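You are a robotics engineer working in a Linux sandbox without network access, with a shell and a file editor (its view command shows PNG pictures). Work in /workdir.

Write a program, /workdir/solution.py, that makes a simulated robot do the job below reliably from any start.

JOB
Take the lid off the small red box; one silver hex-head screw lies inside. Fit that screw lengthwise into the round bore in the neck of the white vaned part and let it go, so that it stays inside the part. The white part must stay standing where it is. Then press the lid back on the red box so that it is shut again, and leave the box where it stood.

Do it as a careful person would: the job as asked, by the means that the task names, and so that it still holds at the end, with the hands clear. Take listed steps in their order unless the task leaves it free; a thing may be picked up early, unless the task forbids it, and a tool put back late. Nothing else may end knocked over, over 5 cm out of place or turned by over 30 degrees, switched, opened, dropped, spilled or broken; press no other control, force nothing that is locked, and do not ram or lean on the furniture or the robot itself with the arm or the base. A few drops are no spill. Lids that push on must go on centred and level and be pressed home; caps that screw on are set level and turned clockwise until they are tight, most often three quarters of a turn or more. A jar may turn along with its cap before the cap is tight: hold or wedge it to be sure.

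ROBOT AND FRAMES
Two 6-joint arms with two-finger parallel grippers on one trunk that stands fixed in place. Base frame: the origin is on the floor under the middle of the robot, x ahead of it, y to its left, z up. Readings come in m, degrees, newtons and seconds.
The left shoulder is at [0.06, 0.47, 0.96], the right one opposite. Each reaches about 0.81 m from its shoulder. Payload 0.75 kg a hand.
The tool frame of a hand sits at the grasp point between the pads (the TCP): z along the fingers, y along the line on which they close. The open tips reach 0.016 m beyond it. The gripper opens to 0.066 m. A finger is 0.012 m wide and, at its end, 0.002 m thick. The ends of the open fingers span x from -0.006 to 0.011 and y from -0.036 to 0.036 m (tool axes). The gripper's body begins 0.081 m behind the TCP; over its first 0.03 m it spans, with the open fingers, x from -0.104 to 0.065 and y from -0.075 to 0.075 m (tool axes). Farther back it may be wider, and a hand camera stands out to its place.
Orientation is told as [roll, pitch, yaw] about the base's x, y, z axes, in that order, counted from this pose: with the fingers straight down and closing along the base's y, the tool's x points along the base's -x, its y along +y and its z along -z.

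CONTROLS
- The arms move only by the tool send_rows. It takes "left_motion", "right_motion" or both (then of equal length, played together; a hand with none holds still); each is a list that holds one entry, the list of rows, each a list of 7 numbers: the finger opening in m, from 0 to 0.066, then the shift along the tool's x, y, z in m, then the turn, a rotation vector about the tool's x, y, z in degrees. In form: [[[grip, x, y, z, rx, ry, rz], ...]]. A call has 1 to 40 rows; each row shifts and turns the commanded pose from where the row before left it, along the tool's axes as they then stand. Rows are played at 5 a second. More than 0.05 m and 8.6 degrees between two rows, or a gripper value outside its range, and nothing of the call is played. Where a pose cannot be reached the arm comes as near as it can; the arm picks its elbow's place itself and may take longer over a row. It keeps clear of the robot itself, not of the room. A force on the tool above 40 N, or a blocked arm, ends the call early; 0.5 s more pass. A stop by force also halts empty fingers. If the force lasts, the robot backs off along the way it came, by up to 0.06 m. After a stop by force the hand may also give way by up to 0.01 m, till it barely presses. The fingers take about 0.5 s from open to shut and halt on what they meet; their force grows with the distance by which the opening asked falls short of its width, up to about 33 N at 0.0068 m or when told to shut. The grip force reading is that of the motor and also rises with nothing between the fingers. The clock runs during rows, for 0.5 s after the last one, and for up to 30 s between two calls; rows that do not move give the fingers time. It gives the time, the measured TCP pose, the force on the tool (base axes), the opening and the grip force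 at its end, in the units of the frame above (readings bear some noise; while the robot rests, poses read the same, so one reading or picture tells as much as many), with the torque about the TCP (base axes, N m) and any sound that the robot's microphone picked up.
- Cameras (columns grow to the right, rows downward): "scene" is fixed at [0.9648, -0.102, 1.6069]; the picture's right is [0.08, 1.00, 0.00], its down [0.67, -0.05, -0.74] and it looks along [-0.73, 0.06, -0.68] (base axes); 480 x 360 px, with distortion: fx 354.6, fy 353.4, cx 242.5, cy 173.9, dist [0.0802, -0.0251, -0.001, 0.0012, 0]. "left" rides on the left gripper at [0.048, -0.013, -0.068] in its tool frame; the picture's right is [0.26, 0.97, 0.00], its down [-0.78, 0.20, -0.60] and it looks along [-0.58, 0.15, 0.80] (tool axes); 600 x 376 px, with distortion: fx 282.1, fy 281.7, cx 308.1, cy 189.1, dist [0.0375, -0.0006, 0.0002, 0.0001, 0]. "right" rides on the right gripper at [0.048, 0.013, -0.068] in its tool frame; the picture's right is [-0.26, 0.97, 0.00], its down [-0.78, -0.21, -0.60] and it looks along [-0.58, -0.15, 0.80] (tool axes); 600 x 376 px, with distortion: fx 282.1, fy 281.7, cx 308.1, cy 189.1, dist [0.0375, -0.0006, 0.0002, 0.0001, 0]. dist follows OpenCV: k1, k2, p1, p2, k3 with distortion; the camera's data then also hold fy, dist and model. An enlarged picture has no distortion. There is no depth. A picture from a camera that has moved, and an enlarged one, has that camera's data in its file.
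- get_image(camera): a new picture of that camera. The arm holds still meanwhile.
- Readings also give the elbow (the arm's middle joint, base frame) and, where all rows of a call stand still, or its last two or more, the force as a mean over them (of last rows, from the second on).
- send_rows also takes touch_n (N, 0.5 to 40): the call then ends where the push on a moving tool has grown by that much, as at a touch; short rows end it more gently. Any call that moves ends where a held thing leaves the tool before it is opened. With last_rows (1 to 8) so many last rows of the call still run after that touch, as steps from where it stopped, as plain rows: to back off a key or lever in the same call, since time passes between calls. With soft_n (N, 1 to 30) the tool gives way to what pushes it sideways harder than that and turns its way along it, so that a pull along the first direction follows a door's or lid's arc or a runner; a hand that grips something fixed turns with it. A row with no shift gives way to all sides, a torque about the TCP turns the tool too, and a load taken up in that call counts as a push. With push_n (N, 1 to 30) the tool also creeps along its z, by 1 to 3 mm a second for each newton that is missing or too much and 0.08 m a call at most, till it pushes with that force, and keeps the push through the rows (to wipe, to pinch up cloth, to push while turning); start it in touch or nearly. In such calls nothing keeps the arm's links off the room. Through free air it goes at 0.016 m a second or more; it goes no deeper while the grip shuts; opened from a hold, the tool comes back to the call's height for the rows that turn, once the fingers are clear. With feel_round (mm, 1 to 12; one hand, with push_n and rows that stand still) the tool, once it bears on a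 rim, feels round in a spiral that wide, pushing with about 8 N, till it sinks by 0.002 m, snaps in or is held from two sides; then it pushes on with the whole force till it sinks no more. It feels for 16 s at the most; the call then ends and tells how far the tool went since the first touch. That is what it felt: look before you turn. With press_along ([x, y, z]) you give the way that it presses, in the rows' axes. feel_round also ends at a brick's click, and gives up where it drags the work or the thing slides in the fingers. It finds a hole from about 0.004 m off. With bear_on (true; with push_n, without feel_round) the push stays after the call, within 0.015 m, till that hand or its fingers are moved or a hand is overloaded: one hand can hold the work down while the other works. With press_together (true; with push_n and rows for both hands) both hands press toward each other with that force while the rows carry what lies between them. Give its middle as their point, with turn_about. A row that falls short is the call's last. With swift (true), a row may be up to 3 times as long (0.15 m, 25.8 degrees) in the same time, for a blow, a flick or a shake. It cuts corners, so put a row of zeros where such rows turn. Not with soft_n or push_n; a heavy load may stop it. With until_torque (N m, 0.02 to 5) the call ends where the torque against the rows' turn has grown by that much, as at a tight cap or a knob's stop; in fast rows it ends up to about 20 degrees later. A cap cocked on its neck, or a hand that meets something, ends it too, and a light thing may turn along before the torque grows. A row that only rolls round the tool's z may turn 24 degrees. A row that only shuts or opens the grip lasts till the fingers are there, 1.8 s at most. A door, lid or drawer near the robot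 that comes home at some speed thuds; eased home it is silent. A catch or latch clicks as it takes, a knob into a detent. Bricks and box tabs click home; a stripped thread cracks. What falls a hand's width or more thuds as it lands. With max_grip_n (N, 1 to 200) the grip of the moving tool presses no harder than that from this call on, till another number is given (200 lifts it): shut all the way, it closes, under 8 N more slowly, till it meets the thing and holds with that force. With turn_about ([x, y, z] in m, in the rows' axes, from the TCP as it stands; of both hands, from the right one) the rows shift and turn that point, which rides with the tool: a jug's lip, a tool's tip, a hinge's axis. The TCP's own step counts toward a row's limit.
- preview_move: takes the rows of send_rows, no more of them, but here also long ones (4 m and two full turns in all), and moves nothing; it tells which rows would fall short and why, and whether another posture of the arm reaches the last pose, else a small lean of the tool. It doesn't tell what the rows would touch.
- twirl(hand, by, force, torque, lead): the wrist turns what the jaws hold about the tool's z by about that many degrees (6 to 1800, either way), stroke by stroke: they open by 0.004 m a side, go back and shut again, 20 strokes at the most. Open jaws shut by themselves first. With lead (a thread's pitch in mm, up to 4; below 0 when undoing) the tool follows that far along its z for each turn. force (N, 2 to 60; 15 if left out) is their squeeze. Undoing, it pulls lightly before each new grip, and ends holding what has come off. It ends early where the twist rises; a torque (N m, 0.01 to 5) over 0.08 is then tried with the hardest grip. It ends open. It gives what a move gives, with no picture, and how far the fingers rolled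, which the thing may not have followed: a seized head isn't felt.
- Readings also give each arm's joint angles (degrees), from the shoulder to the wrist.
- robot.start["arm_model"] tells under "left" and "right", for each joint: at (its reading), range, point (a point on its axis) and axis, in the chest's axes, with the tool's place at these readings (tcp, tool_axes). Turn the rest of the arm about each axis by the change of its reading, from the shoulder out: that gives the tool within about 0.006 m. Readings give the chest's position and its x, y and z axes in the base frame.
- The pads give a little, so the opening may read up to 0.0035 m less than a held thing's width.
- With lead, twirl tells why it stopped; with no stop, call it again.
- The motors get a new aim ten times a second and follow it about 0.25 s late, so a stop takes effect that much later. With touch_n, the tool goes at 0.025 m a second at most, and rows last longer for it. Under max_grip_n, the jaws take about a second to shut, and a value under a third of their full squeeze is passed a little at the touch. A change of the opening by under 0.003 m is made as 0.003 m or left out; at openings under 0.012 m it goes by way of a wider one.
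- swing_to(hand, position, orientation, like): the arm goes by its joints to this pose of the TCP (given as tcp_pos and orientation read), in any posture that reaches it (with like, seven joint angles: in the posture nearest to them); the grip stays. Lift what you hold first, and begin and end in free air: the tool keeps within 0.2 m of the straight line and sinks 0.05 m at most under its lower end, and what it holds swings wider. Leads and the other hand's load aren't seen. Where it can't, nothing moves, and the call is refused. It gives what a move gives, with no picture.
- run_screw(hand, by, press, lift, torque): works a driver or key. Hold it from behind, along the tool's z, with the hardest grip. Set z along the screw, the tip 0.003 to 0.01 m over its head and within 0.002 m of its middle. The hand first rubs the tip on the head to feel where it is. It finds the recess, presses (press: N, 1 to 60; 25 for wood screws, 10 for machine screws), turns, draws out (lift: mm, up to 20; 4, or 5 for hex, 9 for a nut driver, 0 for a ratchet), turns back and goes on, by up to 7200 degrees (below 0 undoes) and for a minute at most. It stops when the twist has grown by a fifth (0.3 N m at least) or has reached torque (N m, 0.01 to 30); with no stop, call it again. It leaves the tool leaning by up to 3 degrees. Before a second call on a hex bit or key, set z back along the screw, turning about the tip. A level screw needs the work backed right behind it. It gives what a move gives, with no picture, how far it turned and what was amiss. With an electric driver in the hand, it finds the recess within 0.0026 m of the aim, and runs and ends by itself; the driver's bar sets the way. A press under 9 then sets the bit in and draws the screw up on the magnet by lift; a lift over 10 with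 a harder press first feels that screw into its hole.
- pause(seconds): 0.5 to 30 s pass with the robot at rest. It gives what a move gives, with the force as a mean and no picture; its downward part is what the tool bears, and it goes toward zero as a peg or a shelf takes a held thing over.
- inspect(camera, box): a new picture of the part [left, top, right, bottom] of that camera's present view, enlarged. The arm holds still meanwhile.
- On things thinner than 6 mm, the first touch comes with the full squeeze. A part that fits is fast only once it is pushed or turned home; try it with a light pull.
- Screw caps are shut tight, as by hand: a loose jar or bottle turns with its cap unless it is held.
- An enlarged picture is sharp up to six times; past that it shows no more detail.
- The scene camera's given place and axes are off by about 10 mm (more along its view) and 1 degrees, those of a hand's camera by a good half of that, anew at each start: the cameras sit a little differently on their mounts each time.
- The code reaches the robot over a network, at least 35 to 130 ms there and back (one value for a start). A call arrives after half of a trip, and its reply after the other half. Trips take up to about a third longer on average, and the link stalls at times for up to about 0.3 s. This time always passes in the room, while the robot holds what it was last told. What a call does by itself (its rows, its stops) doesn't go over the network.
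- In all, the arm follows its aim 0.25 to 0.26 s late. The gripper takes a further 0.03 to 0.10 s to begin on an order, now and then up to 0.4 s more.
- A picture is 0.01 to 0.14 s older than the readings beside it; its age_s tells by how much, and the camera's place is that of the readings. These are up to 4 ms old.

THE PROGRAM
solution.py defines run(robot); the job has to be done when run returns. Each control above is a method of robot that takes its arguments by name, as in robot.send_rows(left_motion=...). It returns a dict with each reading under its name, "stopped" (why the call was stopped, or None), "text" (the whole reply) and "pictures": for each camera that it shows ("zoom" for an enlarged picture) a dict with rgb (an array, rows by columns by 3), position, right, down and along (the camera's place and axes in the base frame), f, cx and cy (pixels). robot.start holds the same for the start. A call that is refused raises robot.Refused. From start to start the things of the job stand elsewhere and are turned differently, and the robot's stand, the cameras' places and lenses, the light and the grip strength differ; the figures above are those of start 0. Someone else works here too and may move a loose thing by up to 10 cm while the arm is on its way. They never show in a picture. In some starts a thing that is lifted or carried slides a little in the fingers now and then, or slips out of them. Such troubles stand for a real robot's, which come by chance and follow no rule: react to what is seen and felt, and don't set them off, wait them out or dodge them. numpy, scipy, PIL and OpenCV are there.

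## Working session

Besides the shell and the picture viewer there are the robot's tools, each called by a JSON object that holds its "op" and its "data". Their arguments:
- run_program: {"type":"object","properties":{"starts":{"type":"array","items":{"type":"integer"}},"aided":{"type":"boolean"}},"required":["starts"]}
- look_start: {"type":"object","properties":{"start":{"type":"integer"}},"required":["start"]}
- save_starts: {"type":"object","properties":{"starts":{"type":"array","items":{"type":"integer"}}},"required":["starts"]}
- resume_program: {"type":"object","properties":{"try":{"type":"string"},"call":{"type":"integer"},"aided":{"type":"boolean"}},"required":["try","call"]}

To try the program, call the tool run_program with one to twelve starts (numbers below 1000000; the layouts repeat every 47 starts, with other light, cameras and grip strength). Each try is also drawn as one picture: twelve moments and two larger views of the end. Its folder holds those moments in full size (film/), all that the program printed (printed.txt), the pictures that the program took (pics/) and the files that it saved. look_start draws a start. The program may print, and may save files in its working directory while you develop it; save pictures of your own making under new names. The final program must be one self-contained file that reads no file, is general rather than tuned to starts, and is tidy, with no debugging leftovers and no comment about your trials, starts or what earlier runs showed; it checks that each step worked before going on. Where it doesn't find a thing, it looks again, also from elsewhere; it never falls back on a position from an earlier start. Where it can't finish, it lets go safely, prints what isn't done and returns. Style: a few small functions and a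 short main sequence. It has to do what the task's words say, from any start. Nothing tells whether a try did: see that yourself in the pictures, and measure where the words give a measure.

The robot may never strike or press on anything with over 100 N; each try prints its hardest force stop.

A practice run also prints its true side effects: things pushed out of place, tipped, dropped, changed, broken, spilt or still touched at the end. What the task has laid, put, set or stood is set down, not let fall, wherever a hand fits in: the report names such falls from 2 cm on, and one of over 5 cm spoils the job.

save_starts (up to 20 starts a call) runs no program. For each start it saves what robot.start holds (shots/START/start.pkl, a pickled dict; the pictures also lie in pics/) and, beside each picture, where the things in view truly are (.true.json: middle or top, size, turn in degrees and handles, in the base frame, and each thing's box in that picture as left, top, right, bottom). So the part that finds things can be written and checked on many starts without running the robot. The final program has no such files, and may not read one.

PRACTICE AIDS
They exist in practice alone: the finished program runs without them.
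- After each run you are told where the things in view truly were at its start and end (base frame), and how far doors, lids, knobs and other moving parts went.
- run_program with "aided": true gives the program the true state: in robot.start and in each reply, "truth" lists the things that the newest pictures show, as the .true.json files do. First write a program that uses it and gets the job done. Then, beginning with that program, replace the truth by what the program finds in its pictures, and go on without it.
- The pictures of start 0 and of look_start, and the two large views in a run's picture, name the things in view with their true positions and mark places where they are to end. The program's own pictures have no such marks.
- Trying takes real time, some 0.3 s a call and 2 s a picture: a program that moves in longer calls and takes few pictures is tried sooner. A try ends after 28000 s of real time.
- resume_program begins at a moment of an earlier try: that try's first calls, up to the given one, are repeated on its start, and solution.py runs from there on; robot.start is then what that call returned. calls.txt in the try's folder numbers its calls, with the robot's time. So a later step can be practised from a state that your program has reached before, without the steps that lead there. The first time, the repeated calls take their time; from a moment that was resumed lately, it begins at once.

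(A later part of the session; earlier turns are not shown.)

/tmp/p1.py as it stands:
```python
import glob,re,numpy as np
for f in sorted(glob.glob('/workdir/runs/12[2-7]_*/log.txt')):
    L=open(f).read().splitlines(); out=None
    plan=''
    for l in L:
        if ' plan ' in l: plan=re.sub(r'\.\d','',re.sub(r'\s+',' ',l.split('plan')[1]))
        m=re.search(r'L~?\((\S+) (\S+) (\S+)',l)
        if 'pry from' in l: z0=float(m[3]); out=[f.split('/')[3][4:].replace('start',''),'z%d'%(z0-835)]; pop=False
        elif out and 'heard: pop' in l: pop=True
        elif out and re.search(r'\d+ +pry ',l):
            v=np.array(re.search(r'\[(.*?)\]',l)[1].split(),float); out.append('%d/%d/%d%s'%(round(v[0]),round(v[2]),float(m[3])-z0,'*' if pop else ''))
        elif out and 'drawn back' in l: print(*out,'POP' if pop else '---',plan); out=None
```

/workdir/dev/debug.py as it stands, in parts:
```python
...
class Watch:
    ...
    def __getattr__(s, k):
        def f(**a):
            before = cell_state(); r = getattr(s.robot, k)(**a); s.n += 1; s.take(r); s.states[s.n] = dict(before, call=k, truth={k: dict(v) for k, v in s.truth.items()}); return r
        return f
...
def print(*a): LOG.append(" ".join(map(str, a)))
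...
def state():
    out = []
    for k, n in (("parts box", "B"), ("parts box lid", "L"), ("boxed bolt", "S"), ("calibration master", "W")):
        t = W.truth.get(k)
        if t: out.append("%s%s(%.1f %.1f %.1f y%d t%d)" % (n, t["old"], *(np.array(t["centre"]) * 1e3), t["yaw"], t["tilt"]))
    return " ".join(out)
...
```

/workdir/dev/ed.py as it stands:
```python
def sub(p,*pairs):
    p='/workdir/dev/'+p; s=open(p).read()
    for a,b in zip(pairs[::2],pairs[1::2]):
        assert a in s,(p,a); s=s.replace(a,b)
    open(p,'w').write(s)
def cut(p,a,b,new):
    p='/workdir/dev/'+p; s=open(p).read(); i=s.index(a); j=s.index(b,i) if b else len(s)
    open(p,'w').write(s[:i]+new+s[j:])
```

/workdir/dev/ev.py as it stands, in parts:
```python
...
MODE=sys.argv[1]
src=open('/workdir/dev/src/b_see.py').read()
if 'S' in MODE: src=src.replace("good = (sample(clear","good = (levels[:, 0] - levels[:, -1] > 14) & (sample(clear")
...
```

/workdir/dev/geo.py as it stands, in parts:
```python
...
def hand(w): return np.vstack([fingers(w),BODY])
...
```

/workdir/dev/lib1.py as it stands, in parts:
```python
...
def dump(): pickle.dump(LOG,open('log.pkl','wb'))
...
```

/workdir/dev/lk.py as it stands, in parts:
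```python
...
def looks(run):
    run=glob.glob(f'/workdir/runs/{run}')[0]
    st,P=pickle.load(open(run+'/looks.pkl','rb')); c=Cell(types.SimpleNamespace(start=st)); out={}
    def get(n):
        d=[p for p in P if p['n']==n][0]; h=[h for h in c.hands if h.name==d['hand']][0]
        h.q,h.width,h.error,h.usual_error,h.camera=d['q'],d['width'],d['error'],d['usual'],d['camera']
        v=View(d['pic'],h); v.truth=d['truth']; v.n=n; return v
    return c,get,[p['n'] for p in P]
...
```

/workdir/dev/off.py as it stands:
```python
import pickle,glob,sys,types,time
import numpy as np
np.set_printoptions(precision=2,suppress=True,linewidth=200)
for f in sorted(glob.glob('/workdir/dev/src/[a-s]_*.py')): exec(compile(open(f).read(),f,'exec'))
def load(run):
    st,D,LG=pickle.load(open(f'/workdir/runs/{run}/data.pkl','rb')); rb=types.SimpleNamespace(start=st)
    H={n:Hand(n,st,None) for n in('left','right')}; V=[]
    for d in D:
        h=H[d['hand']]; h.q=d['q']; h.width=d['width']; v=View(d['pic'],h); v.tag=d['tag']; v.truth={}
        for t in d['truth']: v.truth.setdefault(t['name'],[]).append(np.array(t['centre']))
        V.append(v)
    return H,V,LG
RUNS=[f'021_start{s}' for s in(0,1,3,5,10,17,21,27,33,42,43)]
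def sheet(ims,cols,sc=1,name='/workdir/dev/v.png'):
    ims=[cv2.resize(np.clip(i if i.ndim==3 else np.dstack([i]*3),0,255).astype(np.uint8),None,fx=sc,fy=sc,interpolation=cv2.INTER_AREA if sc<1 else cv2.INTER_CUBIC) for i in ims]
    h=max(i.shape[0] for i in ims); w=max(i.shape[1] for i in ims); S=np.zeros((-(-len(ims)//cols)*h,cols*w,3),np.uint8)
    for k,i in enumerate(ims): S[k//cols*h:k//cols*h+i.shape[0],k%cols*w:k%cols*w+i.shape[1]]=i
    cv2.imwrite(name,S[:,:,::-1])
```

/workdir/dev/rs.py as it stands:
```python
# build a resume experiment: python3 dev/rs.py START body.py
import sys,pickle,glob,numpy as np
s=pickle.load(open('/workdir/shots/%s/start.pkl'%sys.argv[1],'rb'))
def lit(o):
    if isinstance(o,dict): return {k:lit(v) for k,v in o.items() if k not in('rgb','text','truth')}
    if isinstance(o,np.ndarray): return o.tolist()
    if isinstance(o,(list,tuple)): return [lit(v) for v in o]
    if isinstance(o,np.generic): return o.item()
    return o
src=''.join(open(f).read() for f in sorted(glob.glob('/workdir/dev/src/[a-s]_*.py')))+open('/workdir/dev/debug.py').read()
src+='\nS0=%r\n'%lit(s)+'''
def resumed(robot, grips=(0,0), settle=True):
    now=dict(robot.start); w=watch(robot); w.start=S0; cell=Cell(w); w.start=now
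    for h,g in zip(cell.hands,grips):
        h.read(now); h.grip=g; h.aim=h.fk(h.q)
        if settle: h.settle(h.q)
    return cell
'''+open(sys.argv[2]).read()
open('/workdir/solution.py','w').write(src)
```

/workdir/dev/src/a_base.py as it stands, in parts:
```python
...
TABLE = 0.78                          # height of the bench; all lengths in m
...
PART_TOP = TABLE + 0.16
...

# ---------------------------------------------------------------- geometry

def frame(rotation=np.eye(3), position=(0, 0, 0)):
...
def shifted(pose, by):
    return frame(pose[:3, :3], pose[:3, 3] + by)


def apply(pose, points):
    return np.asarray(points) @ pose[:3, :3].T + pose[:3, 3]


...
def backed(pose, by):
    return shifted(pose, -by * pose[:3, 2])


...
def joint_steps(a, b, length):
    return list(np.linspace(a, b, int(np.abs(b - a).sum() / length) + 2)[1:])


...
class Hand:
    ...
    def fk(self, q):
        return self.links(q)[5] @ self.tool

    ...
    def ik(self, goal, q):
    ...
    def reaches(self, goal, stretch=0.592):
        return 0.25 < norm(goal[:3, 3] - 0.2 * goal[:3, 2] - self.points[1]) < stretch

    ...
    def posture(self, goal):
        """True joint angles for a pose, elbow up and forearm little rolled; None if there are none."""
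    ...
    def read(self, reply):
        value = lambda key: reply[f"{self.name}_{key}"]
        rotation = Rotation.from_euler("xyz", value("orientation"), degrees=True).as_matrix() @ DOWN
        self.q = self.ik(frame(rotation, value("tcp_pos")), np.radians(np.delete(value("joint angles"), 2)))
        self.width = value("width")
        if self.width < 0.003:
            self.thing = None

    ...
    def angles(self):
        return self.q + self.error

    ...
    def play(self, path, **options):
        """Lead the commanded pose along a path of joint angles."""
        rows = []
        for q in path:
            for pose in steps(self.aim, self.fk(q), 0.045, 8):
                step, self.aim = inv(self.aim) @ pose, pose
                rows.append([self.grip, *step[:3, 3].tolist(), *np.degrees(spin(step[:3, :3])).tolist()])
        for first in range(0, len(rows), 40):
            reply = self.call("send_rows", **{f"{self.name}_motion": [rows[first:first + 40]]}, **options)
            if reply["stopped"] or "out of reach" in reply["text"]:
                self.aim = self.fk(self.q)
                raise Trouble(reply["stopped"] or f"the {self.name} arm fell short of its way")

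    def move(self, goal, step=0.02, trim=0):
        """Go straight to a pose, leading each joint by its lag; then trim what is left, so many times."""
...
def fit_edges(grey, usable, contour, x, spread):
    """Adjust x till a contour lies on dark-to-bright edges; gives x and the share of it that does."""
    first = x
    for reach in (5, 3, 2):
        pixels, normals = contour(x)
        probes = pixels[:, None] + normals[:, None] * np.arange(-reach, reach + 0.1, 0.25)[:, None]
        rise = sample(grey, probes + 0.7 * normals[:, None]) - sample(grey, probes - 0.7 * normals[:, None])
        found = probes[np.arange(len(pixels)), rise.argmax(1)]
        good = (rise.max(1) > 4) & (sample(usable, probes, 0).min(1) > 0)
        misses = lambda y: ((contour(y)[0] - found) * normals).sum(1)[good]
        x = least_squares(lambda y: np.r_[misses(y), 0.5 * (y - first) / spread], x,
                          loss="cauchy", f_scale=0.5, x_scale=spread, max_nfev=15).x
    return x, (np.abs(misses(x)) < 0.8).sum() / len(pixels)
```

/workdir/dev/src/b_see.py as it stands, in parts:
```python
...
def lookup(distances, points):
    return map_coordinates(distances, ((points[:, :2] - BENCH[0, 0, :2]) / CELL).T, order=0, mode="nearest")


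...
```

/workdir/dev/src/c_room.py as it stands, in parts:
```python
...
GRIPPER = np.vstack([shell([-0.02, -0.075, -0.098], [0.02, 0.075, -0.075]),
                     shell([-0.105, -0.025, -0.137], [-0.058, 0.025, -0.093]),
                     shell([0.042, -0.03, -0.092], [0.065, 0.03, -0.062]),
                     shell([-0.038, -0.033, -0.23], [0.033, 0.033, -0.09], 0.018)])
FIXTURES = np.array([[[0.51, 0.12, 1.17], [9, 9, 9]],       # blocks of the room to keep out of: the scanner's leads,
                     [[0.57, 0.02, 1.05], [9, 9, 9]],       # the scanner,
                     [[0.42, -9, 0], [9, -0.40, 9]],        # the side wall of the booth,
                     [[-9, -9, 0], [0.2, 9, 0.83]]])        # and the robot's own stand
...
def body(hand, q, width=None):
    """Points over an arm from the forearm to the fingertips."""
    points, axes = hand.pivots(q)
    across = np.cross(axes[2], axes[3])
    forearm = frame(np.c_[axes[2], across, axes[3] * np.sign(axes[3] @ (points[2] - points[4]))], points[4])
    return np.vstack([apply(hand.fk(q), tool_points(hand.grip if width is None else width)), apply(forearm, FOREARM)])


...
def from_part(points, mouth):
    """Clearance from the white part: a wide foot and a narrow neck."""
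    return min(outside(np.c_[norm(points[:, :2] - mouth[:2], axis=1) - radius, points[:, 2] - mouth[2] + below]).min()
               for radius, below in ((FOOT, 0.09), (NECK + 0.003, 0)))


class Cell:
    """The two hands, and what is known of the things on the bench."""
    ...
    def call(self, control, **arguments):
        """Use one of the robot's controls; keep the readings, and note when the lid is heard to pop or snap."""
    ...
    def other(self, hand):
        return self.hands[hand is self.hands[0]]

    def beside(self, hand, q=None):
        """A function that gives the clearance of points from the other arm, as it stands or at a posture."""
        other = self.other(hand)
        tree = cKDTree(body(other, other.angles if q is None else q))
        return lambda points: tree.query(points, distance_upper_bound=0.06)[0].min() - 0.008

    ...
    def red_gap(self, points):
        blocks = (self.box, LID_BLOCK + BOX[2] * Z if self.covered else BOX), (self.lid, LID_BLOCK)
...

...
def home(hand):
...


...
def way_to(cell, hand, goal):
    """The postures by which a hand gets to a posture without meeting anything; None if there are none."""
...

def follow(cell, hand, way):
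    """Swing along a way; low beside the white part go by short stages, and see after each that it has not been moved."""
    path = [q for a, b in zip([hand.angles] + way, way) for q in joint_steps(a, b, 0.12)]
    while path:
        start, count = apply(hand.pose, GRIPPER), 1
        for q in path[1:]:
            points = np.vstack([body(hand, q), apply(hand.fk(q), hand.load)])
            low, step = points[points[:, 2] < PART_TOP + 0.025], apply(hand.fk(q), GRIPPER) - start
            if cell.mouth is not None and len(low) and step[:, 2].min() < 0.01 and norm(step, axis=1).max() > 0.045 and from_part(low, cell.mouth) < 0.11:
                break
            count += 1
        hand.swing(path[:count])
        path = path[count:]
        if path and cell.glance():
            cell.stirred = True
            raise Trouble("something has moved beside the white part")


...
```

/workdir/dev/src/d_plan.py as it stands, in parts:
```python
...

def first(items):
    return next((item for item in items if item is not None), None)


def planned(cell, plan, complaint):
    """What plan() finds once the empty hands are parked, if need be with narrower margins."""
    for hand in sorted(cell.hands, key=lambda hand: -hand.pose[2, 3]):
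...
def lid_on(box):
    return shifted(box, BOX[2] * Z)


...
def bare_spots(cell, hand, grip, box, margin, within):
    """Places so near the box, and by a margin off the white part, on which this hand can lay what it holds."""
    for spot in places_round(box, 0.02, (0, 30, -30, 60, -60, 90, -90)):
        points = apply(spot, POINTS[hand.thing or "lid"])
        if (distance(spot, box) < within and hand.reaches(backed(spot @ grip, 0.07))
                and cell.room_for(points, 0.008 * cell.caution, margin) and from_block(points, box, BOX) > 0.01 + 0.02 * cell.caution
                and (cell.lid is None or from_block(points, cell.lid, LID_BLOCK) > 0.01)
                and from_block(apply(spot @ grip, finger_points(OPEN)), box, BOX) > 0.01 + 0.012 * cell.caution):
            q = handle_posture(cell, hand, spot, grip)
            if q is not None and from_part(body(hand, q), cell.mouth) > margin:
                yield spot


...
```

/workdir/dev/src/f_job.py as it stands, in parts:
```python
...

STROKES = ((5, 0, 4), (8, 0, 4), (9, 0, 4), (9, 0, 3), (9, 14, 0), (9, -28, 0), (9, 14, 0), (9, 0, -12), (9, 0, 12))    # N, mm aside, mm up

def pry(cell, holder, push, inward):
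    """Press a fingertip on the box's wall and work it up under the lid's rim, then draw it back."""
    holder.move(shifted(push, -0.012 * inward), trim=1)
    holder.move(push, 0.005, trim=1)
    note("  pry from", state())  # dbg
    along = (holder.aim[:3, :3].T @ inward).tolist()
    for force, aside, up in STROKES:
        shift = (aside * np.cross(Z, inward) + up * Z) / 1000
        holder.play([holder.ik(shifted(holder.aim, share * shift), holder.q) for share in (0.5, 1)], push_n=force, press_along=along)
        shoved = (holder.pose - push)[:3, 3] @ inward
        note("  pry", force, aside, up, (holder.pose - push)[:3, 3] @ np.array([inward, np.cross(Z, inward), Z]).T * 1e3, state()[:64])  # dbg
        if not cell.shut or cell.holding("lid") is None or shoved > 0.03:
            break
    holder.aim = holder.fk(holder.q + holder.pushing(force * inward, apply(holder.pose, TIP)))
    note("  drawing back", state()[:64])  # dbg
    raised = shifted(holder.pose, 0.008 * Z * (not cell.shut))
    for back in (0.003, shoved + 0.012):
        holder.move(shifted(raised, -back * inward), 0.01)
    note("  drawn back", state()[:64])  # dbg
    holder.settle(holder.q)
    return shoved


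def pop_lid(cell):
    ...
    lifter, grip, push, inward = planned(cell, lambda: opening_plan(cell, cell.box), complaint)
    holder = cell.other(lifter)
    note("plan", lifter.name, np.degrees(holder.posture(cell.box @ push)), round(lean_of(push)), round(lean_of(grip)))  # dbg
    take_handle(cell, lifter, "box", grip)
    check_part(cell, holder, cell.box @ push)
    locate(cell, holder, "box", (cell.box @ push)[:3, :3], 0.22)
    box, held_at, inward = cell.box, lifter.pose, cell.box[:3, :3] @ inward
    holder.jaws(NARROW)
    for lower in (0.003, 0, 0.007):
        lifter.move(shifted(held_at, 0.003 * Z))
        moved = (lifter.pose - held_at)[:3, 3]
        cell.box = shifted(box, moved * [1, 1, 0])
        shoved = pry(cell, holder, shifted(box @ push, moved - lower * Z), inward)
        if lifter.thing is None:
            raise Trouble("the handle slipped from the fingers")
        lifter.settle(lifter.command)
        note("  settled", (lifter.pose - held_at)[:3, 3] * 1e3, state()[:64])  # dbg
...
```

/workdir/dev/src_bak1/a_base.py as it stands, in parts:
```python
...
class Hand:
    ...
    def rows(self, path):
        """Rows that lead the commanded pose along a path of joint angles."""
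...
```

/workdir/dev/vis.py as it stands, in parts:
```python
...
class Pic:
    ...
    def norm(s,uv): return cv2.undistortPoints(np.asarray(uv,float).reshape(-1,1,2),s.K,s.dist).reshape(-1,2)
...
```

```bash
cd /workdir; cat dev/mkres.py; ls runs/127_start150 runs/127_start150/film; head -c 1500 runs/127_start150/printed.txt
```

```text
# python3 dev/mkres.py RUN START N body.py : resume experiment with the calibration that the run had at look N
import sys,pickle,subprocess,numpy as np
run,s,n,body=sys.argv[1:5]
st,P=pickle.load(open(f'/workdir/runs/{run}_start{s}/looks.pkl','rb'))
cal={}
for p in P:
    if p['n']<=int(n): cal[p['hand']]=(p['error'].tolist(),p['usual'].tolist(),p['camera'].tolist())
open('/tmp/body.py','w').write('CAL=%r\n'%cal+'''
def calibrated(robot,grips):
    cell=resumed(robot,grips)
    for h in cell.hands: h.error,h.usual_error,h.camera=map(np.array,CAL[h.name])
    return cell
'''+open(body).read())
subprocess.run(['python3','/workdir/dev/rs.py',s,'/tmp/body.py'])
runs/127_start150:
calls.txt
film
film.png
log.txt
looks.pkl
pics
printed.txt
solution.py
states.pkl

runs/127_start150/film:
00_0s.png
01_62s.png
02_159s.png
03_213s.png
04_255s.png
05_318s.png
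06_368s.png
07_392s.png
08_420s.png
09_449s.png
10_516s.png
11_524s.png
put_lid_on: stopped in row 2 (right hand): the force on the tool passed its limit at 40 N (the readings are fr
cpu 17 sim 523.9 calls 306 | B(478.0 -99.0 802.0 y-90 t0) L(478.0 -99.0 835.0 y-90 t0) S~(503.0 100.0 834.0 y-59 t94) W(503.0 100.0 860.0 y89 t0)
```

View /workdir/runs/127_start150/film.png

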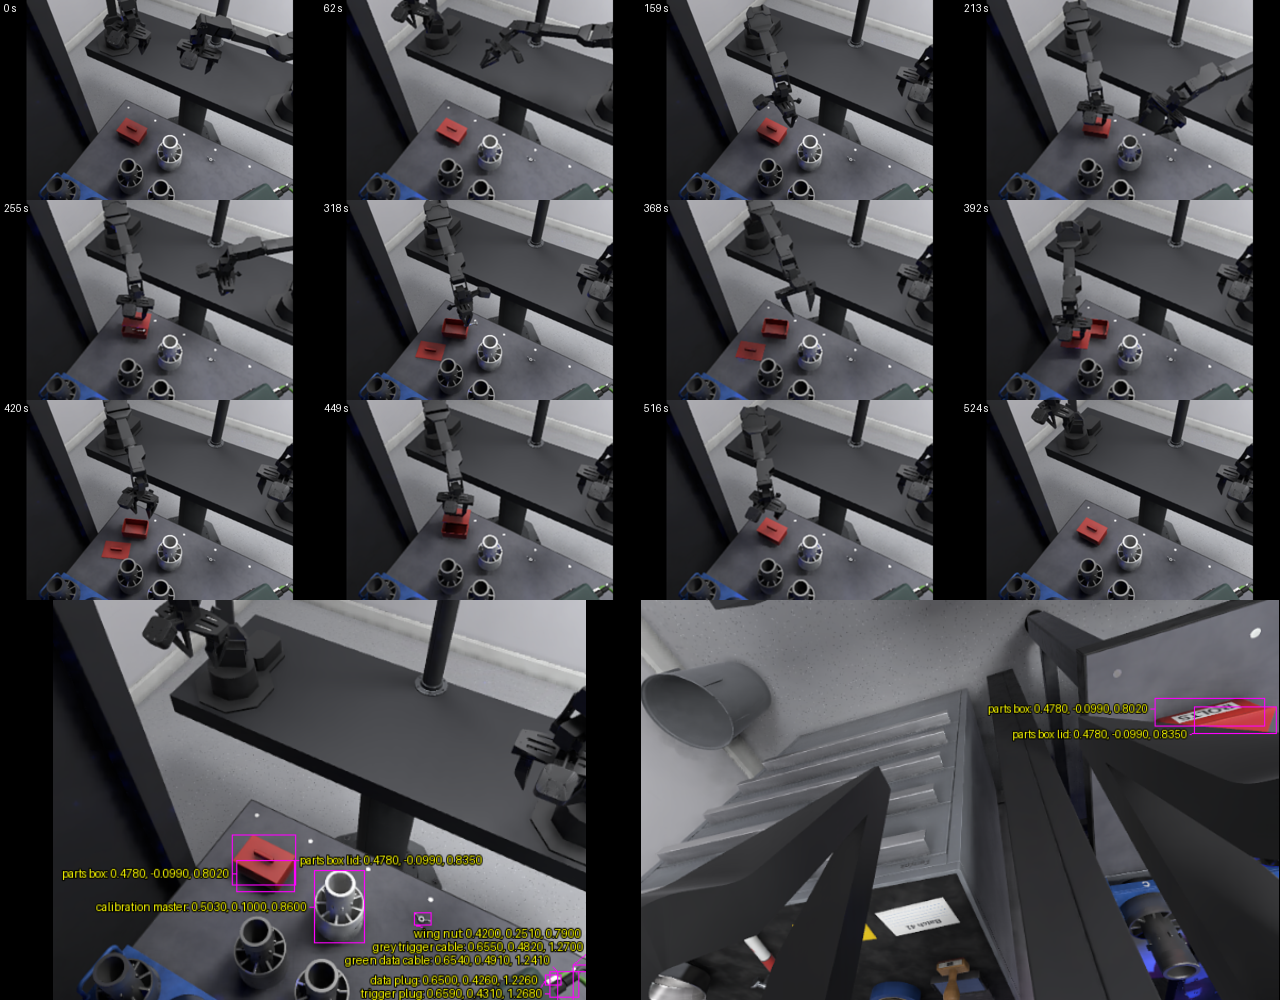

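```bash
cd /workdir; cat > dev/at.py <<'EOF'
def note(*a): pass
exec(open('/workdir/dev/off.py').read())
def at(run,n):
    run=glob.glob(f'/workdir/runs/{run}')[0]
    st,P=pickle.load(open(run+'/looks.pkl','rb')); S,free,tall=pickle.load(open(run+'/states.pkl','rb'))
    c=Cell(types.SimpleNamespace(start=st)); c.free,c.tall=free,tall; s=S[n]
    c.box,c.lid,c.mouth,c.shut,c.home=s['box'],s['lid'],s['mouth'],s['shut'],s['home']
    for h,d in zip(c.hands,s['hands']):
        for k,v in d.items(): setattr(h,k,v)
    return c
def gaps(c,h,q):
    p=np.vstack([body(h,q),apply(h.fk(q),h.load)]); above=p[:,2]-PART_TOP
    return dict(bench=(p[:,2]-TABLE).min()+.008,fix=[round(np.maximum(l-p,p-u).max(1).min(),3) for l,u in FIXTURES],tall=np.maximum(lookup(c.tall,p),above).min(),part=from_part(p,c.mouth),red=c.red_gap(p),other=c.beside(h)(p))
def show(d): return {k:(round(float(v),3) if np.isscalar(v) else [float(x) for x in v]) for k,v in d.items()}
EOF
cat > /tmp/s2.py <<'EOF'
exec(open('/workdir/dev/at.py').read())
c=at('127_start165',172); h=c.hands[0]
print(np.degrees(h.angles),show(gaps(c,h,h.angles)))
goal = lid_on(c.box) @ inv(h.hold); ray = apply(goal, h.camera[:3, 3]) - lid_on(c.box)[:3, 3]; P=shifted(goal, 0.045 * ray / norm(ray))
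g=h.posture(P); print(np.degrees(g),show(gaps(c,h,g)))
for q in np.linspace(h.angles,g,9): print(h.fk(q)[:3,3],show(gaps(c,h,q)))
for k in range(5):
    t=time.time(); w=way_to(c,h,g); print(w and len(w),time.time()-t)
for q2 in (10,20,30,40,50,60):
    q=h.angles.copy(); q[2]=np.radians(q2); p=h.fk(q); print(q2,norm(p[:3,3]-.2*p[:3,2]-h.points[1]))
print('155'); c=at('127_start155',85); h=c.hands[1]; print(np.degrees(h.angles),show(gaps(c,h,h.angles))); g=h.posture(home(h))
for q in np.linspace(h.angles,g,9): print(h.fk(q)[:3,3],show(gaps(c,h,q)))
for k in range(5):
    t=time.time(); w=way_to(c,h,g); print(w and len(w),time.time()-t)
print('141'); c=at('125_start141',164); h=c.hands[0]; print(np.degrees(h.angles),show(gaps(c,h,h.angles)))
EOF
python3 /tmp/s2.py
```

```text
[36.35 57.91 42.71 -7.8  69.87 38.59] {'bench': 0.024, 'fix': [0.095, 0.011, 0.451, 0.179], 'tall': 0.047, 'part': 0.058, 'red': 0.051, 'other': inf}
[ 56.03  50.55  44.34 -10.21  78.72  58.45] {'bench': 0.09, 'fix': [0.095, 0.067, 0.324, 0.136], 'tall': 0.106, 'part': 0.138, 'red': 0.037, 'other': inf}
[0.57 0.13 0.82] {'bench': 0.024, 'fix': [0.095, 0.011, 0.451, 0.179], 'tall': 0.047, 'part': 0.058, 'red': 0.051, 'other': inf}
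[0.55 0.11 0.83] {'bench': 0.032, 'fix': [0.088, 0.024, 0.432, 0.184], 'tall': 0.075, 'part': 0.068, 'red': 0.033, 'other': inf}
[0.54 0.09 0.83] {'bench': 0.041, 'fix': [0.086, 0.034, 0.414, 0.185], 'tall': 0.094, 'part': 0.075, 'red': 0.016, 'other': inf}
[0.52 0.07 0.84] {'bench': 0.049, 'fix': [0.083, 0.047, 0.396, 0.187], 'tall': 0.103, 'part': 0.079, 'red': -0.002, 'other': inf}
[0.5  0.06 0.85] {'bench': 0.057, 'fix': [0.08, 0.043, 0.38, 0.193], 'tall': 0.104, 'part': 0.088, 'red': 0.004, 'other': inf}
[0.48 0.04 0.86] {'bench': 0.065, 'fix': [0.078, 0.035, 0.364, 0.196], 'tall': 0.104, 'part': 0.099, 'red': 0.012, 'other': inf}
[0.46 0.03 0.87] {'bench': 0.073, 'fix': [0.07, 0.035, 0.35, 0.178], 'tall': 0.101, 'part': 0.112, 'red': 0.02, 'other': inf}
[0.44 0.01 0.88] {'bench': 0.082, 'fix': [0.079, 0.05, 0.336, 0.157], 'tall': 0.105, 'part': 0.125, 'red': 0.029, 'other': inf}
[ 0.42 -0.    0.88] {'bench': 0.09, 'fix': [0.095, 0.067, 0.324, 0.136], 'tall': 0.106, 'part': 0.138, 'red': 0.037, 'other': inf}
None 3.7347776889801025
3 1.375281810760498
2 0.9691653251647949
2 0.40915441513061523
None 4.186238527297974
10 0.6057102441917579
20 0.6039889093913189
30 0.5976713010263177
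40 0.5868055143032486
50 0.5714742706563247
60 0.551794290627077
155
[ 26.34  37.98 103.21 -83.86 -55.89 132.66] {'bench': 0.037, 'fix': [0.26, 0.147, 0.047, 0.153], 'tall': 0.015, 'part': 0.189, 'red': 0.026, 'other': 0.043}
[ 0.44 -0.1   0.85] {'bench': 0.037, 'fix': [0.26, 0.147, 0.047, 0.153], 'tall': 0.015, 'part': 0.189, 'red': 0.026, 'other': 0.043}
[ 0.51 -0.12  0.9 ] {'bench': 0.087, 'fix': [0.239, 0.132, 0.043, 0.173], 'tall': 0.011, 'part': 0.207, 'red': 0.081, 'other': 0.045}
[ 0.56 -0.16  0.95] {'bench': 0.146, 'fix': [0.258, 0.158, 0.048, 0.192], 'tall': 0.0, 'part': 0.27, 'red': 0.16, 'other': inf}
[ 0.58 -0.22  1.  ] {'bench': 0.193, 'fix': [0.293, 0.193, 0.052, 0.218], 'tall': 0.033, 'part': 0.315, 'red': 0.213, 'other': inf}
[ 0.56 -0.27  1.03] {'bench': 0.236, 'fix': [0.326, 0.226, 0.04, 0.237], 'tall': 0.069, 'part': 0.361, 'red': 0.263, 'other': inf}
[ 0.52 -0.32  1.05] {'bench': 0.261, 'fix': [0.355, 0.255, 0.01, 0.221], 'tall': 0.1, 'part': 0.398, 'red': 0.308, 'other': inf}
[ 0.45 -0.34  1.07] {'bench': 0.28, 'fix': [0.375, 0.275, 0.01, 0.233], 'tall': 0.152, 'part': 0.431, 'red': 0.349, 'other': inf}
[ 0.36 -0.35  1.09] {'bench': 0.302, 'fix': [0.389, 0.289, 0.006, 0.244], 'tall': 0.21, 'part': 0.472, 'red': 0.371, 'other': inf}
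[ 0.27 -0.36  1.12] {'bench': 0.332, 'fix': [0.405, 0.305, 0.045, 0.274], 'tall': 0.273, 'part': 0.518, 'red': 0.414, 'other': inf}
5 3.0995824337005615
None 3.5717382431030273
None 3.278769016265869
None 3.2437984943389893
None 3.2101454734802246
141
[28.8  -4.81 96.13 -0.07 88.3  83.36] {'bench': 0.269, 'fix': [0.075, 0.135, 0.638, 0.211], 'tall': 0.19, 'part': 0.101, 'red': 0.263, 'other': inf}
```

```bash
cd /workdir; cat > /tmp/b1.py <<'EOF'
exec(open('/workdir/dev/at.py').read())
import re,copy
Q=[]
for run in sorted(glob.glob('/workdir/runs/12[2-7]_start*')):
    name=run.split('/')[-1]; L=open(run+'/log.txt').read(); S=pickle.load(open(run+'/states.pkl','rb'))[0]
    for n,hn in re.findall(r'(\d+)\s+route (\w+)',L):
        n=int(n)+1; k=hn=='right'
        if S[n]['mouth'] is None: continue
        m=n
        while m+1 in S and not(S[m]['call']=='get_image' and m in {int(x) for x in re.findall(r'(\d+)\s+(?:located|mouth|held|streak|no mouth|rim)',L)}) and not (m>n and S[m]['call']=='send_rows' and np.allclose(S[m]['hands'][k]['q'],S[m+1]['hands'][k]['q'],atol=2e-3)): m+=1
        Q.append((name,n,int(k),S[m]['hands'][k]['q']+S[m]['hands'][k]['error']))
c=at('127_start165',172); h=c.hands[0]
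goal = lid_on(c.box) @ inv(h.hold); ray = apply(goal, h.camera[:3, 3]) - lid_on(c.box)[:3, 3]; g=h.posture(shifted(goal, 0.045 * ray / norm(ray)))
H=[('127_start165',n,0,g) for n in (172,221,290,346,392)]+[('127_start165',299,0,h.posture(home(h)))]
c=at('127_start155',85); h=c.hands[1]; H+=[('127_start155',85,1,h.posture(home(h)))]
c=at('125_start141',164); h=c.hands[0]; S=pickle.load(open('/workdir/runs/125_start141/states.pkl','rb'))[0]; H+=[('125_start141',164,0,S[186]['hands'][0]['q']+S[186]['hands'][0]['error'])]
S=pickle.load(open('/workdir/runs/127_start165/states.pkl','rb'))[0];H+=[('127_start165',257,0,S[281]['hands'][0]['q']+S[281]['hands'][0]['error'])]
print(len(Q)); pickle.dump((H,Q),open('/tmp/routes.pkl','wb'))
EOF
python3 /tmp/b1.py
cat > /tmp/b2.py <<'EOF'
exec(open('/workdir/dev/at.py').read())
if len(sys.argv)>1: exec(open(sys.argv[1]).read())
H,Q=pickle.load(open('/tmp/routes.pkl','rb'))
def test(items,reps):
    T=[];F=[];Ln=[]
    for name,n,k,g in items:
        c=at(name,n); h=c.hands[k]; ok=0
        for r in range(reps):
            t=time.process_time(); w=way_to(c,h,g); T.append(time.process_time()-t); ok+=w is not None
            if w: Ln.append(sum(np.abs(b-a).sum() for a,b in zip([h.angles]+w,w))/max(np.abs(g-h.angles).sum(),.3))
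        if ok<reps: F.append((name,n,ok))
    print('fails',F,'time mean/90',np.mean(T).round(2),np.percentile(T,90).round(2),'len',np.percentile(Ln,[50,90]))
test(H,4); test(Q[::2],1)
EOF
time python3 /tmp/b2.py
```

```text
337
fails [('127_start165', 172, 3), ('127_start165', 221, 1), ('127_start165', 290, 2), ('127_start165', 346, 1), ('127_start165', 392, 1), ('127_start165', 299, 2), ('127_start155', 85, 1)] time mean/90 3.11 4.26 len [1.81 3.93]
fails [('125_start137', 96, 0), ('125_start137', 164, 0), ('125_start137', 299, 0)] time mean/90 0.49 0.77 len [1.1  1.82]
real	3m24.866s
user	3m20.061s
sys	0m1.424s
```

```bash
cd /workdir; cat > /tmp/n1.py <<'EOF'
def route(start, goal, free, sprout):
    """Postures that lead from start to goal in straight, free pieces; trees of ways sprout from both ends till they meet."""
    clear = lambda a, b: all(map(free, joint_steps(a, b, 0.07)))
    trees, out, back = ([[start]], [[goal]]), [start], [goal]
    for attempt in range(800):
        if out and clear(out[-1], back[-1]):
            way, postures = out + back[::-1], [start]
            while len(way) > 1:
                way = way[next(i for i in range(len(way) - 1, 0, -1) if i == 1 or clear(way[0], way[i])):]
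                postures.append(way[0])
            return postures[1:]
        out, (way, q) = None, sprout(trees[attempt % 2])
        if free(q) and clear(way[-1], q):
            trees[attempt % 2].append(way + [q])
            out, back = (nearest(tree, q) for tree in trees)
    return None


def nearest(ways, q):
    return min(ways, key=lambda way: norm(way[-1] - q))


def way_to(cell, hand, goal):
    """The postures by which a hand gets to a posture without meeting anything; None if there are none."""
    if goal is None:
        return None
    beside, dice = cell.beside(hand), cell.dice
    span = np.array([hand.angles, goal, hand.posture(home(hand))])
    low, high = np.maximum(span.min(0) - 0.35, hand.limits[:, 0] + 0.15), np.minimum(span.max(0) + 0.25, hand.limits[:, 1] - 0.15)

    def gap(q):
        points = np.vstack([body(hand, q), apply(hand.fk(q), hand.load)])
        return min(cell.gap(points), cell.red_gap(points), beside(points))

    def sprout(ways):
        """A new posture on from one of the ways: toward a random one, or with the hand drawn up and back."""
        lure = dice.uniform(low, high)
        way = nearest(ways, lure)
        if dice.random() < 0.5:
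            return way, way[-1] + (lure - way[-1]) * min(1, dice.uniform(0.2, 0.9) / norm(lure - way[-1]))
        pose = shifted(hand.fk(way[-1]), dice.normal([-0.02, 0, 0.025], 0.025))
        return way, np.clip(hand.ik(pose, way[-1]), np.maximum(low, way[-1] - 0.5), np.minimum(high, way[-1] + 0.5))

    ends = [(hand.angles, gap(hand.angles)), (goal, max(gap(goal), 0.004))]
    free = lambda q: gap(q) > min(0.026, *(room - 0.003 + 0.025 * norm(q - end) for end, room in ends))
    return route(hand.angles, goal, free, sprout)
EOF
time python3 /tmp/b2.py /tmp/n1.py
```

```text
fails [('127_start165', 172, 3), ('127_start165', 221, 1), ('127_start165', 290, 3), ('127_start165', 346, 2), ('127_start165', 392, 1), ('127_start165', 299, 0)] time mean/90 2.66 4.73 len [1.5  2.33]
fails [] time mean/90 0.28 0.48 len [1.13 2.15]
real	2m31.524s
user	2m28.210s
sys	0m1.260s
```

```bash
cd /workdir; cat > /tmp/s3.py <<'EOF'
exec(open('/workdir/dev/at.py').read())
exec(open('/tmp/n1.py').read().replace("    return None\n\n\ndef nearest","    print([len(t) for t in trees]); global TR; TR=trees; return None\n\n\ndef nearest"))
H,Q=pickle.load(open('/tmp/routes.pkl','rb'))
for name,n,k,g in (H[1],H[5]):
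    c=at(name,n); h=c.hands[k]; print(np.degrees(h.angles),h.pose[:3,3],show(gaps(c,h,h.angles)))
    for r in range(4):
        w=way_to(c,h,g)
        if w is None:
            for way in TR[0][:12]: print('   ',len(way),h.fk(way[-1])[:3,3],show(gaps(c,h,way[-1])))
            break
    for d in ([-.02,0,0],[-.04,0,.01],[-.06,0,.02],[0,0,.01],[0,0,-.01],[0,-.02,0],[-.04,-.02,.02]):
        q=h.ik(shifted(h.pose,np.array(d)),h.angles); print(d,norm(q-h.angles).round(2),show(gaps(c,h,q)))
EOF
python3 /tmp/s3.py
```

```text
[37.07 56.53 45.48 -7.97 68.59 40.39] [0.56 0.12 0.82] {'bench': 0.024, 'fix': [0.092, 0.016, 0.447, 0.182], 'tall': 0.057, 'part': 0.061, 'red': 0.042, 'other': inf}
[8, 313]
    1 [0.56 0.12 0.82] {'bench': 0.024, 'fix': [0.092, 0.016, 0.447, 0.182], 'tall': 0.057, 'part': 0.061, 'red': 0.042, 'other': inf}
    2 [0.56 0.12 0.85] {'bench': 0.057, 'fix': [0.072, 0.017, 0.44, 0.196], 'tall': 0.064, 'part': 0.07, 'red': 0.036, 'other': inf}
    3 [0.54 0.14 0.85] {'bench': 0.054, 'fix': [0.071, 0.028, 0.469, 0.207], 'tall': 0.053, 'part': 0.043, 'red': 0.035, 'other': inf}
    3 [0.54 0.08 0.87] {'bench': 0.075, 'fix': [0.063, 0.025, 0.409, 0.201], 'tall': 0.092, 'part': 0.079, 'red': 0.027, 'other': inf}
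    4 [0.53 0.14 0.84] {'bench': 0.05, 'fix': [0.074, 0.039, 0.462, 0.207], 'tall': 0.063, 'part': 0.036, 'red': 0.022, 'other': inf}
    5 [0.54 0.17 0.85] {'bench': 0.061, 'fix': [0.064, 0.027, 0.492, 0.218], 'tall': 0.032, 'part': 0.031, 'red': 0.055, 'other': inf}
    4 [0.54 0.11 0.85] {'bench': 0.058, 'fix': [0.072, 0.033, 0.433, 0.2], 'tall': 0.083, 'part': 0.06, 'red': 0.017, 'other': inf}
    2 [0.55 0.13 0.82] {'bench': 0.027, 'fix': [0.087, 0.029, 0.454, 0.189], 'tall': 0.061, 'part': 0.054, 'red': 0.03, 'other': inf}
[-0.02, 0, 0] 0.2 {'bench': 0.024, 'fix': [0.091, 0.033, 0.447, 0.187], 'tall': 0.068, 'part': 0.055, 'red': 0.023, 'other': inf}
[-0.04, 0, 0.01] 0.35 {'bench': 0.034, 'fix': [0.086, 0.047, 0.447, 0.194], 'tall': 0.081, 'part': 0.04, 'red': 0.005, 'other': inf}
[-0.06, 0, 0.02] 0.48 {'bench': 0.044, 'fix': [0.082, 0.056, 0.447, 0.197], 'tall': 0.09, 'part': 0.027, 'red': 0.005, 'other': inf}
[0, 0, 0.01] 0.03 {'bench': 0.034, 'fix': [0.085, 0.015, 0.447, 0.188], 'tall': 0.057, 'part': 0.068, 'red': 0.042, 'other': inf}
[0, 0, -0.01] 0.03 {'bench': 0.014, 'fix': [0.099, 0.018, 0.447, 0.176], 'tall': 0.057, 'part': 0.054, 'red': 0.042, 'other': inf}
[0, -0.02, 0] 0.2 {'bench': 0.024, 'fix': [0.101, 0.016, 0.427, 0.171], 'tall': 0.074, 'part': 0.056, 'red': 0.042, 'other': inf}
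[-0.04, -0.02, 0.02] 0.23 {'bench': 0.044, 'fix': [0.083, 0.047, 0.427, 0.195], 'tall': 0.096, 'part': 0.055, 'red': 0.002, 'other': inf}
[37.25 50.6  47.93 -7.28 71.4  39.84] [0.55 0.13 0.86] {'bench': 0.075, 'fix': [0.062, 0.017, 0.451, 0.212], 'tall': 0.063, 'part': 0.071, 'red': 0.047, 'other': inf}
[13, 300]
    1 [0.55 0.13 0.86] {'bench': 0.075, 'fix': [0.062, 0.017, 0.451, 0.212], 'tall': 0.063, 'part': 0.071, 'red': 0.047, 'other': inf}
    2 [0.52 0.13 0.86] {'bench': 0.068, 'fix': [0.067, 0.036, 0.455, 0.209], 'tall': 0.076, 'part': 0.042, 'red': 0.04, 'other': inf}
    3 [0.51 0.12 0.85] {'bench': 0.064, 'fix': [0.074, 0.04, 0.448, 0.208], 'tall': 0.085, 'part': 0.036, 'red': 0.037, 'other': inf}
    3 [0.49 0.12 0.87] {'bench': 0.078, 'fix': [0.069, 0.026, 0.441, 0.203], 'tall': 0.103, 'part': 0.029, 'red': 0.032, 'other': inf}
    3 [0.55 0.09 0.86] {'bench': 0.072, 'fix': [0.071, 0.022, 0.413, 0.192], 'tall': 0.086, 'part': 0.087, 'red': 0.044, 'other': inf}
    4 [0.52 0.07 0.86] {'bench': 0.068, 'fix': [0.075, 0.038, 0.39, 0.182], 'tall': 0.092, 'part': 0.088, 'red': 0.037, 'other': inf}
    4 [0.49 0.12 0.86] {'bench': 0.071, 'fix': [0.071, 0.033, 0.444, 0.207], 'tall': 0.1, 'part': 0.029, 'red': 0.03, 'other': inf}
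    3 [0.53 0.13 0.84] {'bench': 0.054, 'fix': [0.076, 0.036, 0.453, 0.203], 'tall': 0.072, 'part': 0.053, 'red': 0.026, 'other': inf}
    3 [0.5  0.11 0.86] {'bench': 0.066, 'fix': [0.072, 0.037, 0.438, 0.208], 'tall': 0.099, 'part': 0.038, 'red': 0.028, 'other': inf}
    2 [0.52 0.1  0.86] {'bench': 0.067, 'fix': [0.072, 0.037, 0.43, 0.204], 'tall': 0.096, 'part': 0.054, 'red': 0.037, 'other': inf}
    2 [0.54 0.13 0.87] {'bench': 0.078, 'fix': [0.056, 0.026, 0.457, 0.218], 'tall': 0.065, 'part': 0.059, 'red': 0.05, 'other': inf}
    2 [0.53 0.13 0.87] {'bench': 0.077, 'fix': [0.062, 0.027, 0.454, 0.214], 'tall': 0.074, 'part': 0.049, 'red': 0.049, 'other': inf}
[-0.02, 0, 0] 0.18 {'bench': 0.075, 'fix': [0.058, 0.029, 0.451, 0.215], 'tall': 0.072, 'part': 0.056, 'red': 0.047, 'other': inf}
[-0.04, 0, 0.01] 0.32 {'bench': 0.085, 'fix': [0.054, 0.019, 0.451, 0.219], 'tall': 0.081, 'part': 0.041, 'red': 0.053, 'other': inf}
[-0.06, 0, 0.02] 0.44 {'bench': 0.095, 'fix': [0.051, 0.009, 0.451, 0.21], 'tall': 0.092, 'part': 0.029, 'red': 0.052, 'other': inf}
[0, 0, 0.01] 0.03 {'bench': 0.085, 'fix': [0.053, 0.013, 0.451, 0.215], 'tall': 0.063, 'part': 0.071, 'red': 0.057, 'other': inf}
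[0, 0, -0.01] 0.03 {'bench': 0.065, 'fix': [0.065, 0.017, 0.451, 0.207], 'tall': 0.063, 'part': 0.071, 'red': 0.037, 'other': inf}
[0, -0.02, 0] 0.18 {'bench': 0.075, 'fix': [0.065, 0.017, 0.431, 0.202], 'tall': 0.079, 'part': 0.083, 'red': 0.047, 'other': inf}
[-0.04, -0.02, 0.02] 0.2 {'bench': 0.095, 'fix': [0.051, 0.009, 0.431, 0.221], 'tall': 0.098, 'part': 0.056, 'red': 0.053, 'other': inf}
```

```bash
cd /workdir; python3 - <<'EOF'
s=open('/tmp/n1.py').read()
s=s.replace('''    free = lambda q: gap(q) > min(0.026, *(room - 0.003 + 0.025 * norm(q - end) for end, room in ends))
    return route(hand.angles, goal, free, sprout)
''','''    free = lambda margin, q: gap(q) > min(margin, *(room - 0.003 + 0.025 * norm(q - end) for end, room in ends))
    return first(route(hand.angles, goal, partial(free, margin), sprout) for margin in (0.026, 0.02, 0.014))
''').replace('range(800)','range(500)')
open('/tmp/n2.py','w').write(s)
EOF
time python3 /tmp/b2.py /tmp/n2.py; cat dev/rs.py
```

```text
fails [] time mean/90 2.47 4.46 len [1.57 2.7 ]
fails [] time mean/90 0.27 0.46 len [1.13 2.15]
# build a resume experiment: python3 dev/rs.py START body.py
import sys,pickle,glob,numpy as np
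s=pickle.load(open('/workdir/shots/%s/start.pkl'%sys.argv[1],'rb'))
def lit(o):
    if isinstance(o,dict): return {k:lit(v) for k,v in o.items() if k not in('rgb','text','truth')}
    if isinstance(o,np.ndarray): return o.tolist()
    if isinstance(o,(list,tuple)): return [lit(v) for v in o]
    if isinstance(o,np.generic): return o.item()
    return o
src=''.join(open(f).read() for f in sorted(glob.glob('/workdir/dev/src/[a-s]_*.py')))+open('/workdir/dev/debug.py').read()
src+='\nS0=%r\n'%lit(s)+'''
def resumed(robot, grips=(0,0), settle=True):
    now=dict(robot.start); w=watch(robot); w.start=S0; cell=Cell(w); w.start=now
    for h,g in zip(cell.hands,grips):
        h.read(now); h.grip=g; h.aim=h.fk(h.q)
        if settle: h.settle(h.q)
    return cell
'''+open(sys.argv[2]).read()
open('/workdir/solution.py','w').write(src)
real	2m23.344s
user	2m19.996s
sys	0m1.166s
```

```bash
cd /workdir; cat > /tmp/e5.py <<'EOF'
exec(open('/workdir/dev/ed.py').read())
new=open('/tmp/n2.py').read()
a,b=new.split('def nearest(ways, q):\n    return min(ways, key=lambda way: norm(way[-1] - q))\n\n\n')
cut('src/c_room.py','def route(','def follow(','def nearest(ways, q):\n    return min(ways, key=lambda way: norm(way[-1] - q))\n\n\n'+a+b+'\n\n')
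sub('src/d_plan.py','''def first(items):
    return next((item for item in items if item is not None), None)


''','','''and hand.reaches(backed(spot @ grip, 0.07))
''','''and all(hand.reaches(backed(spot @ grip, by), 0.6 - margin / 3) for by in (0, 0.07))
''','''from_part(body(hand, q), cell.mouth) > margin:''','''from_part(body(hand, q), cell.mouth) > margin and cell.gap(apply(spot @ grip, GRIPPER)) > margin / 2.5:''')
sub('src/a_base.py','''# ---------------------------------------------------------------- geometry
''','''def first(items):
    return next((item for item in items if item is not None), None)


# ---------------------------------------------------------------- geometry
''','''    first = x
    for reach''','''    guess = x
    for reach''','0.5 * (y - first) / spread','0.5 * (y - guess) / spread','''for first in range(0, len(rows), 40):
            reply = self.call("send_rows", **{f"{self.name}_motion": [rows[first:first + 40]]}, **options)''','''for i in range(0, len(rows), 40):
            reply = self.call("send_rows", **{f"{self.name}_motion": [rows[i:i + 40]]}, **options)''')
sub('src/b_see.py','    first = x\n','    guess = x\n','(y - first) / spread','(y - guess) / spread')
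cut('src/f_job.py','STROKES =','    holder.aim = holder.fk(holder.q + holder.pushing','''STROKES = ((5, 0), (8, 0), (9, 0), (9, 0)) + ((9, 0.01), (9, -0.01)) * 3    # force in N, and the place along the wall


def pry(cell, holder, push, inward):
    """Press a fingertip on the box's wall and work it up under the lid's rim, which the other hand feels; then draw back."""
    holder.move(shifted(push, -0.012 * inward), trim=1)
    holder.move(push, 0.005, trim=1)
    note("  pry from", state())  # dbg
    lifter, across, along = cell.other(holder), np.cross(Z, inward), (holder.aim[:3, :3].T @ inward).tolist()
    lifted = lifter.pose[2, 3] + 0.005
    for force, aside in STROKES:
        shift = (aside - (holder.pose - push)[:3, 3] @ across) * across + 0.004 * Z * (lifter.pose[2, 3] < lifted)
        holder.play([holder.ik(shifted(holder.aim, share * shift), holder.q) for share in (0.5, 1)], push_n=force, press_along=along)
        shoved = (holder.pose - push)[:3, 3] @ inward
        note("  pry", force, aside, round(shift[2] * 1e3), (holder.pose - push)[:3, 3] @ np.array([inward, across, Z]).T * 1e3, state()[:64])  # dbg
        if not cell.shut or lifter.thing is None or shoved > 0.03:
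            break
''')
sub('src/f_job.py','for lower in (0.003, 0, 0.007):','for lower in (0.003, 0.008, 0.003):')
sub('debug.py','s.states[s.n] = dict(before, call=k,','s.states[s.n] = dict(before, call=k, force=[r.get(h + "_contact_force") for h in ("left", "right")],')
EOF
python3 /tmp/e5.py; grep -n "first\b" dev/src/a_base.py dev/src/b_see.py; bash dev/build.sh; cp solution.py /tmp/sol_dbg.py; sed -i 's/12\[2-7\]/%s/; s/glob.glob(\(.*\)log.txt.)/glob.glob(\1log.txt'"'"'%__import__("sys").argv[1])/' /tmp/p1.py; cp /tmp/p1.py dev/pry.py; python3 dev/pry.py 126 | head -3
```

```text
dev/src/a_base.py:34:def first(items):
1679 solution.py
137 z5 2/0/0 5/7/0 10/14/5 13/16/7 17/12/8* POP  right [ 74 55 69 67 -30 -143] 70 0
140 z7 2/1/0 6/3/1 10/7/1 16/12/3* POP  right [ 52 40 103 -28. -36 -72] 70 0
142 z7 2/1/0 6/5/0* POP  right [ 56 38 101 -12 -21 -36] 62 0
```

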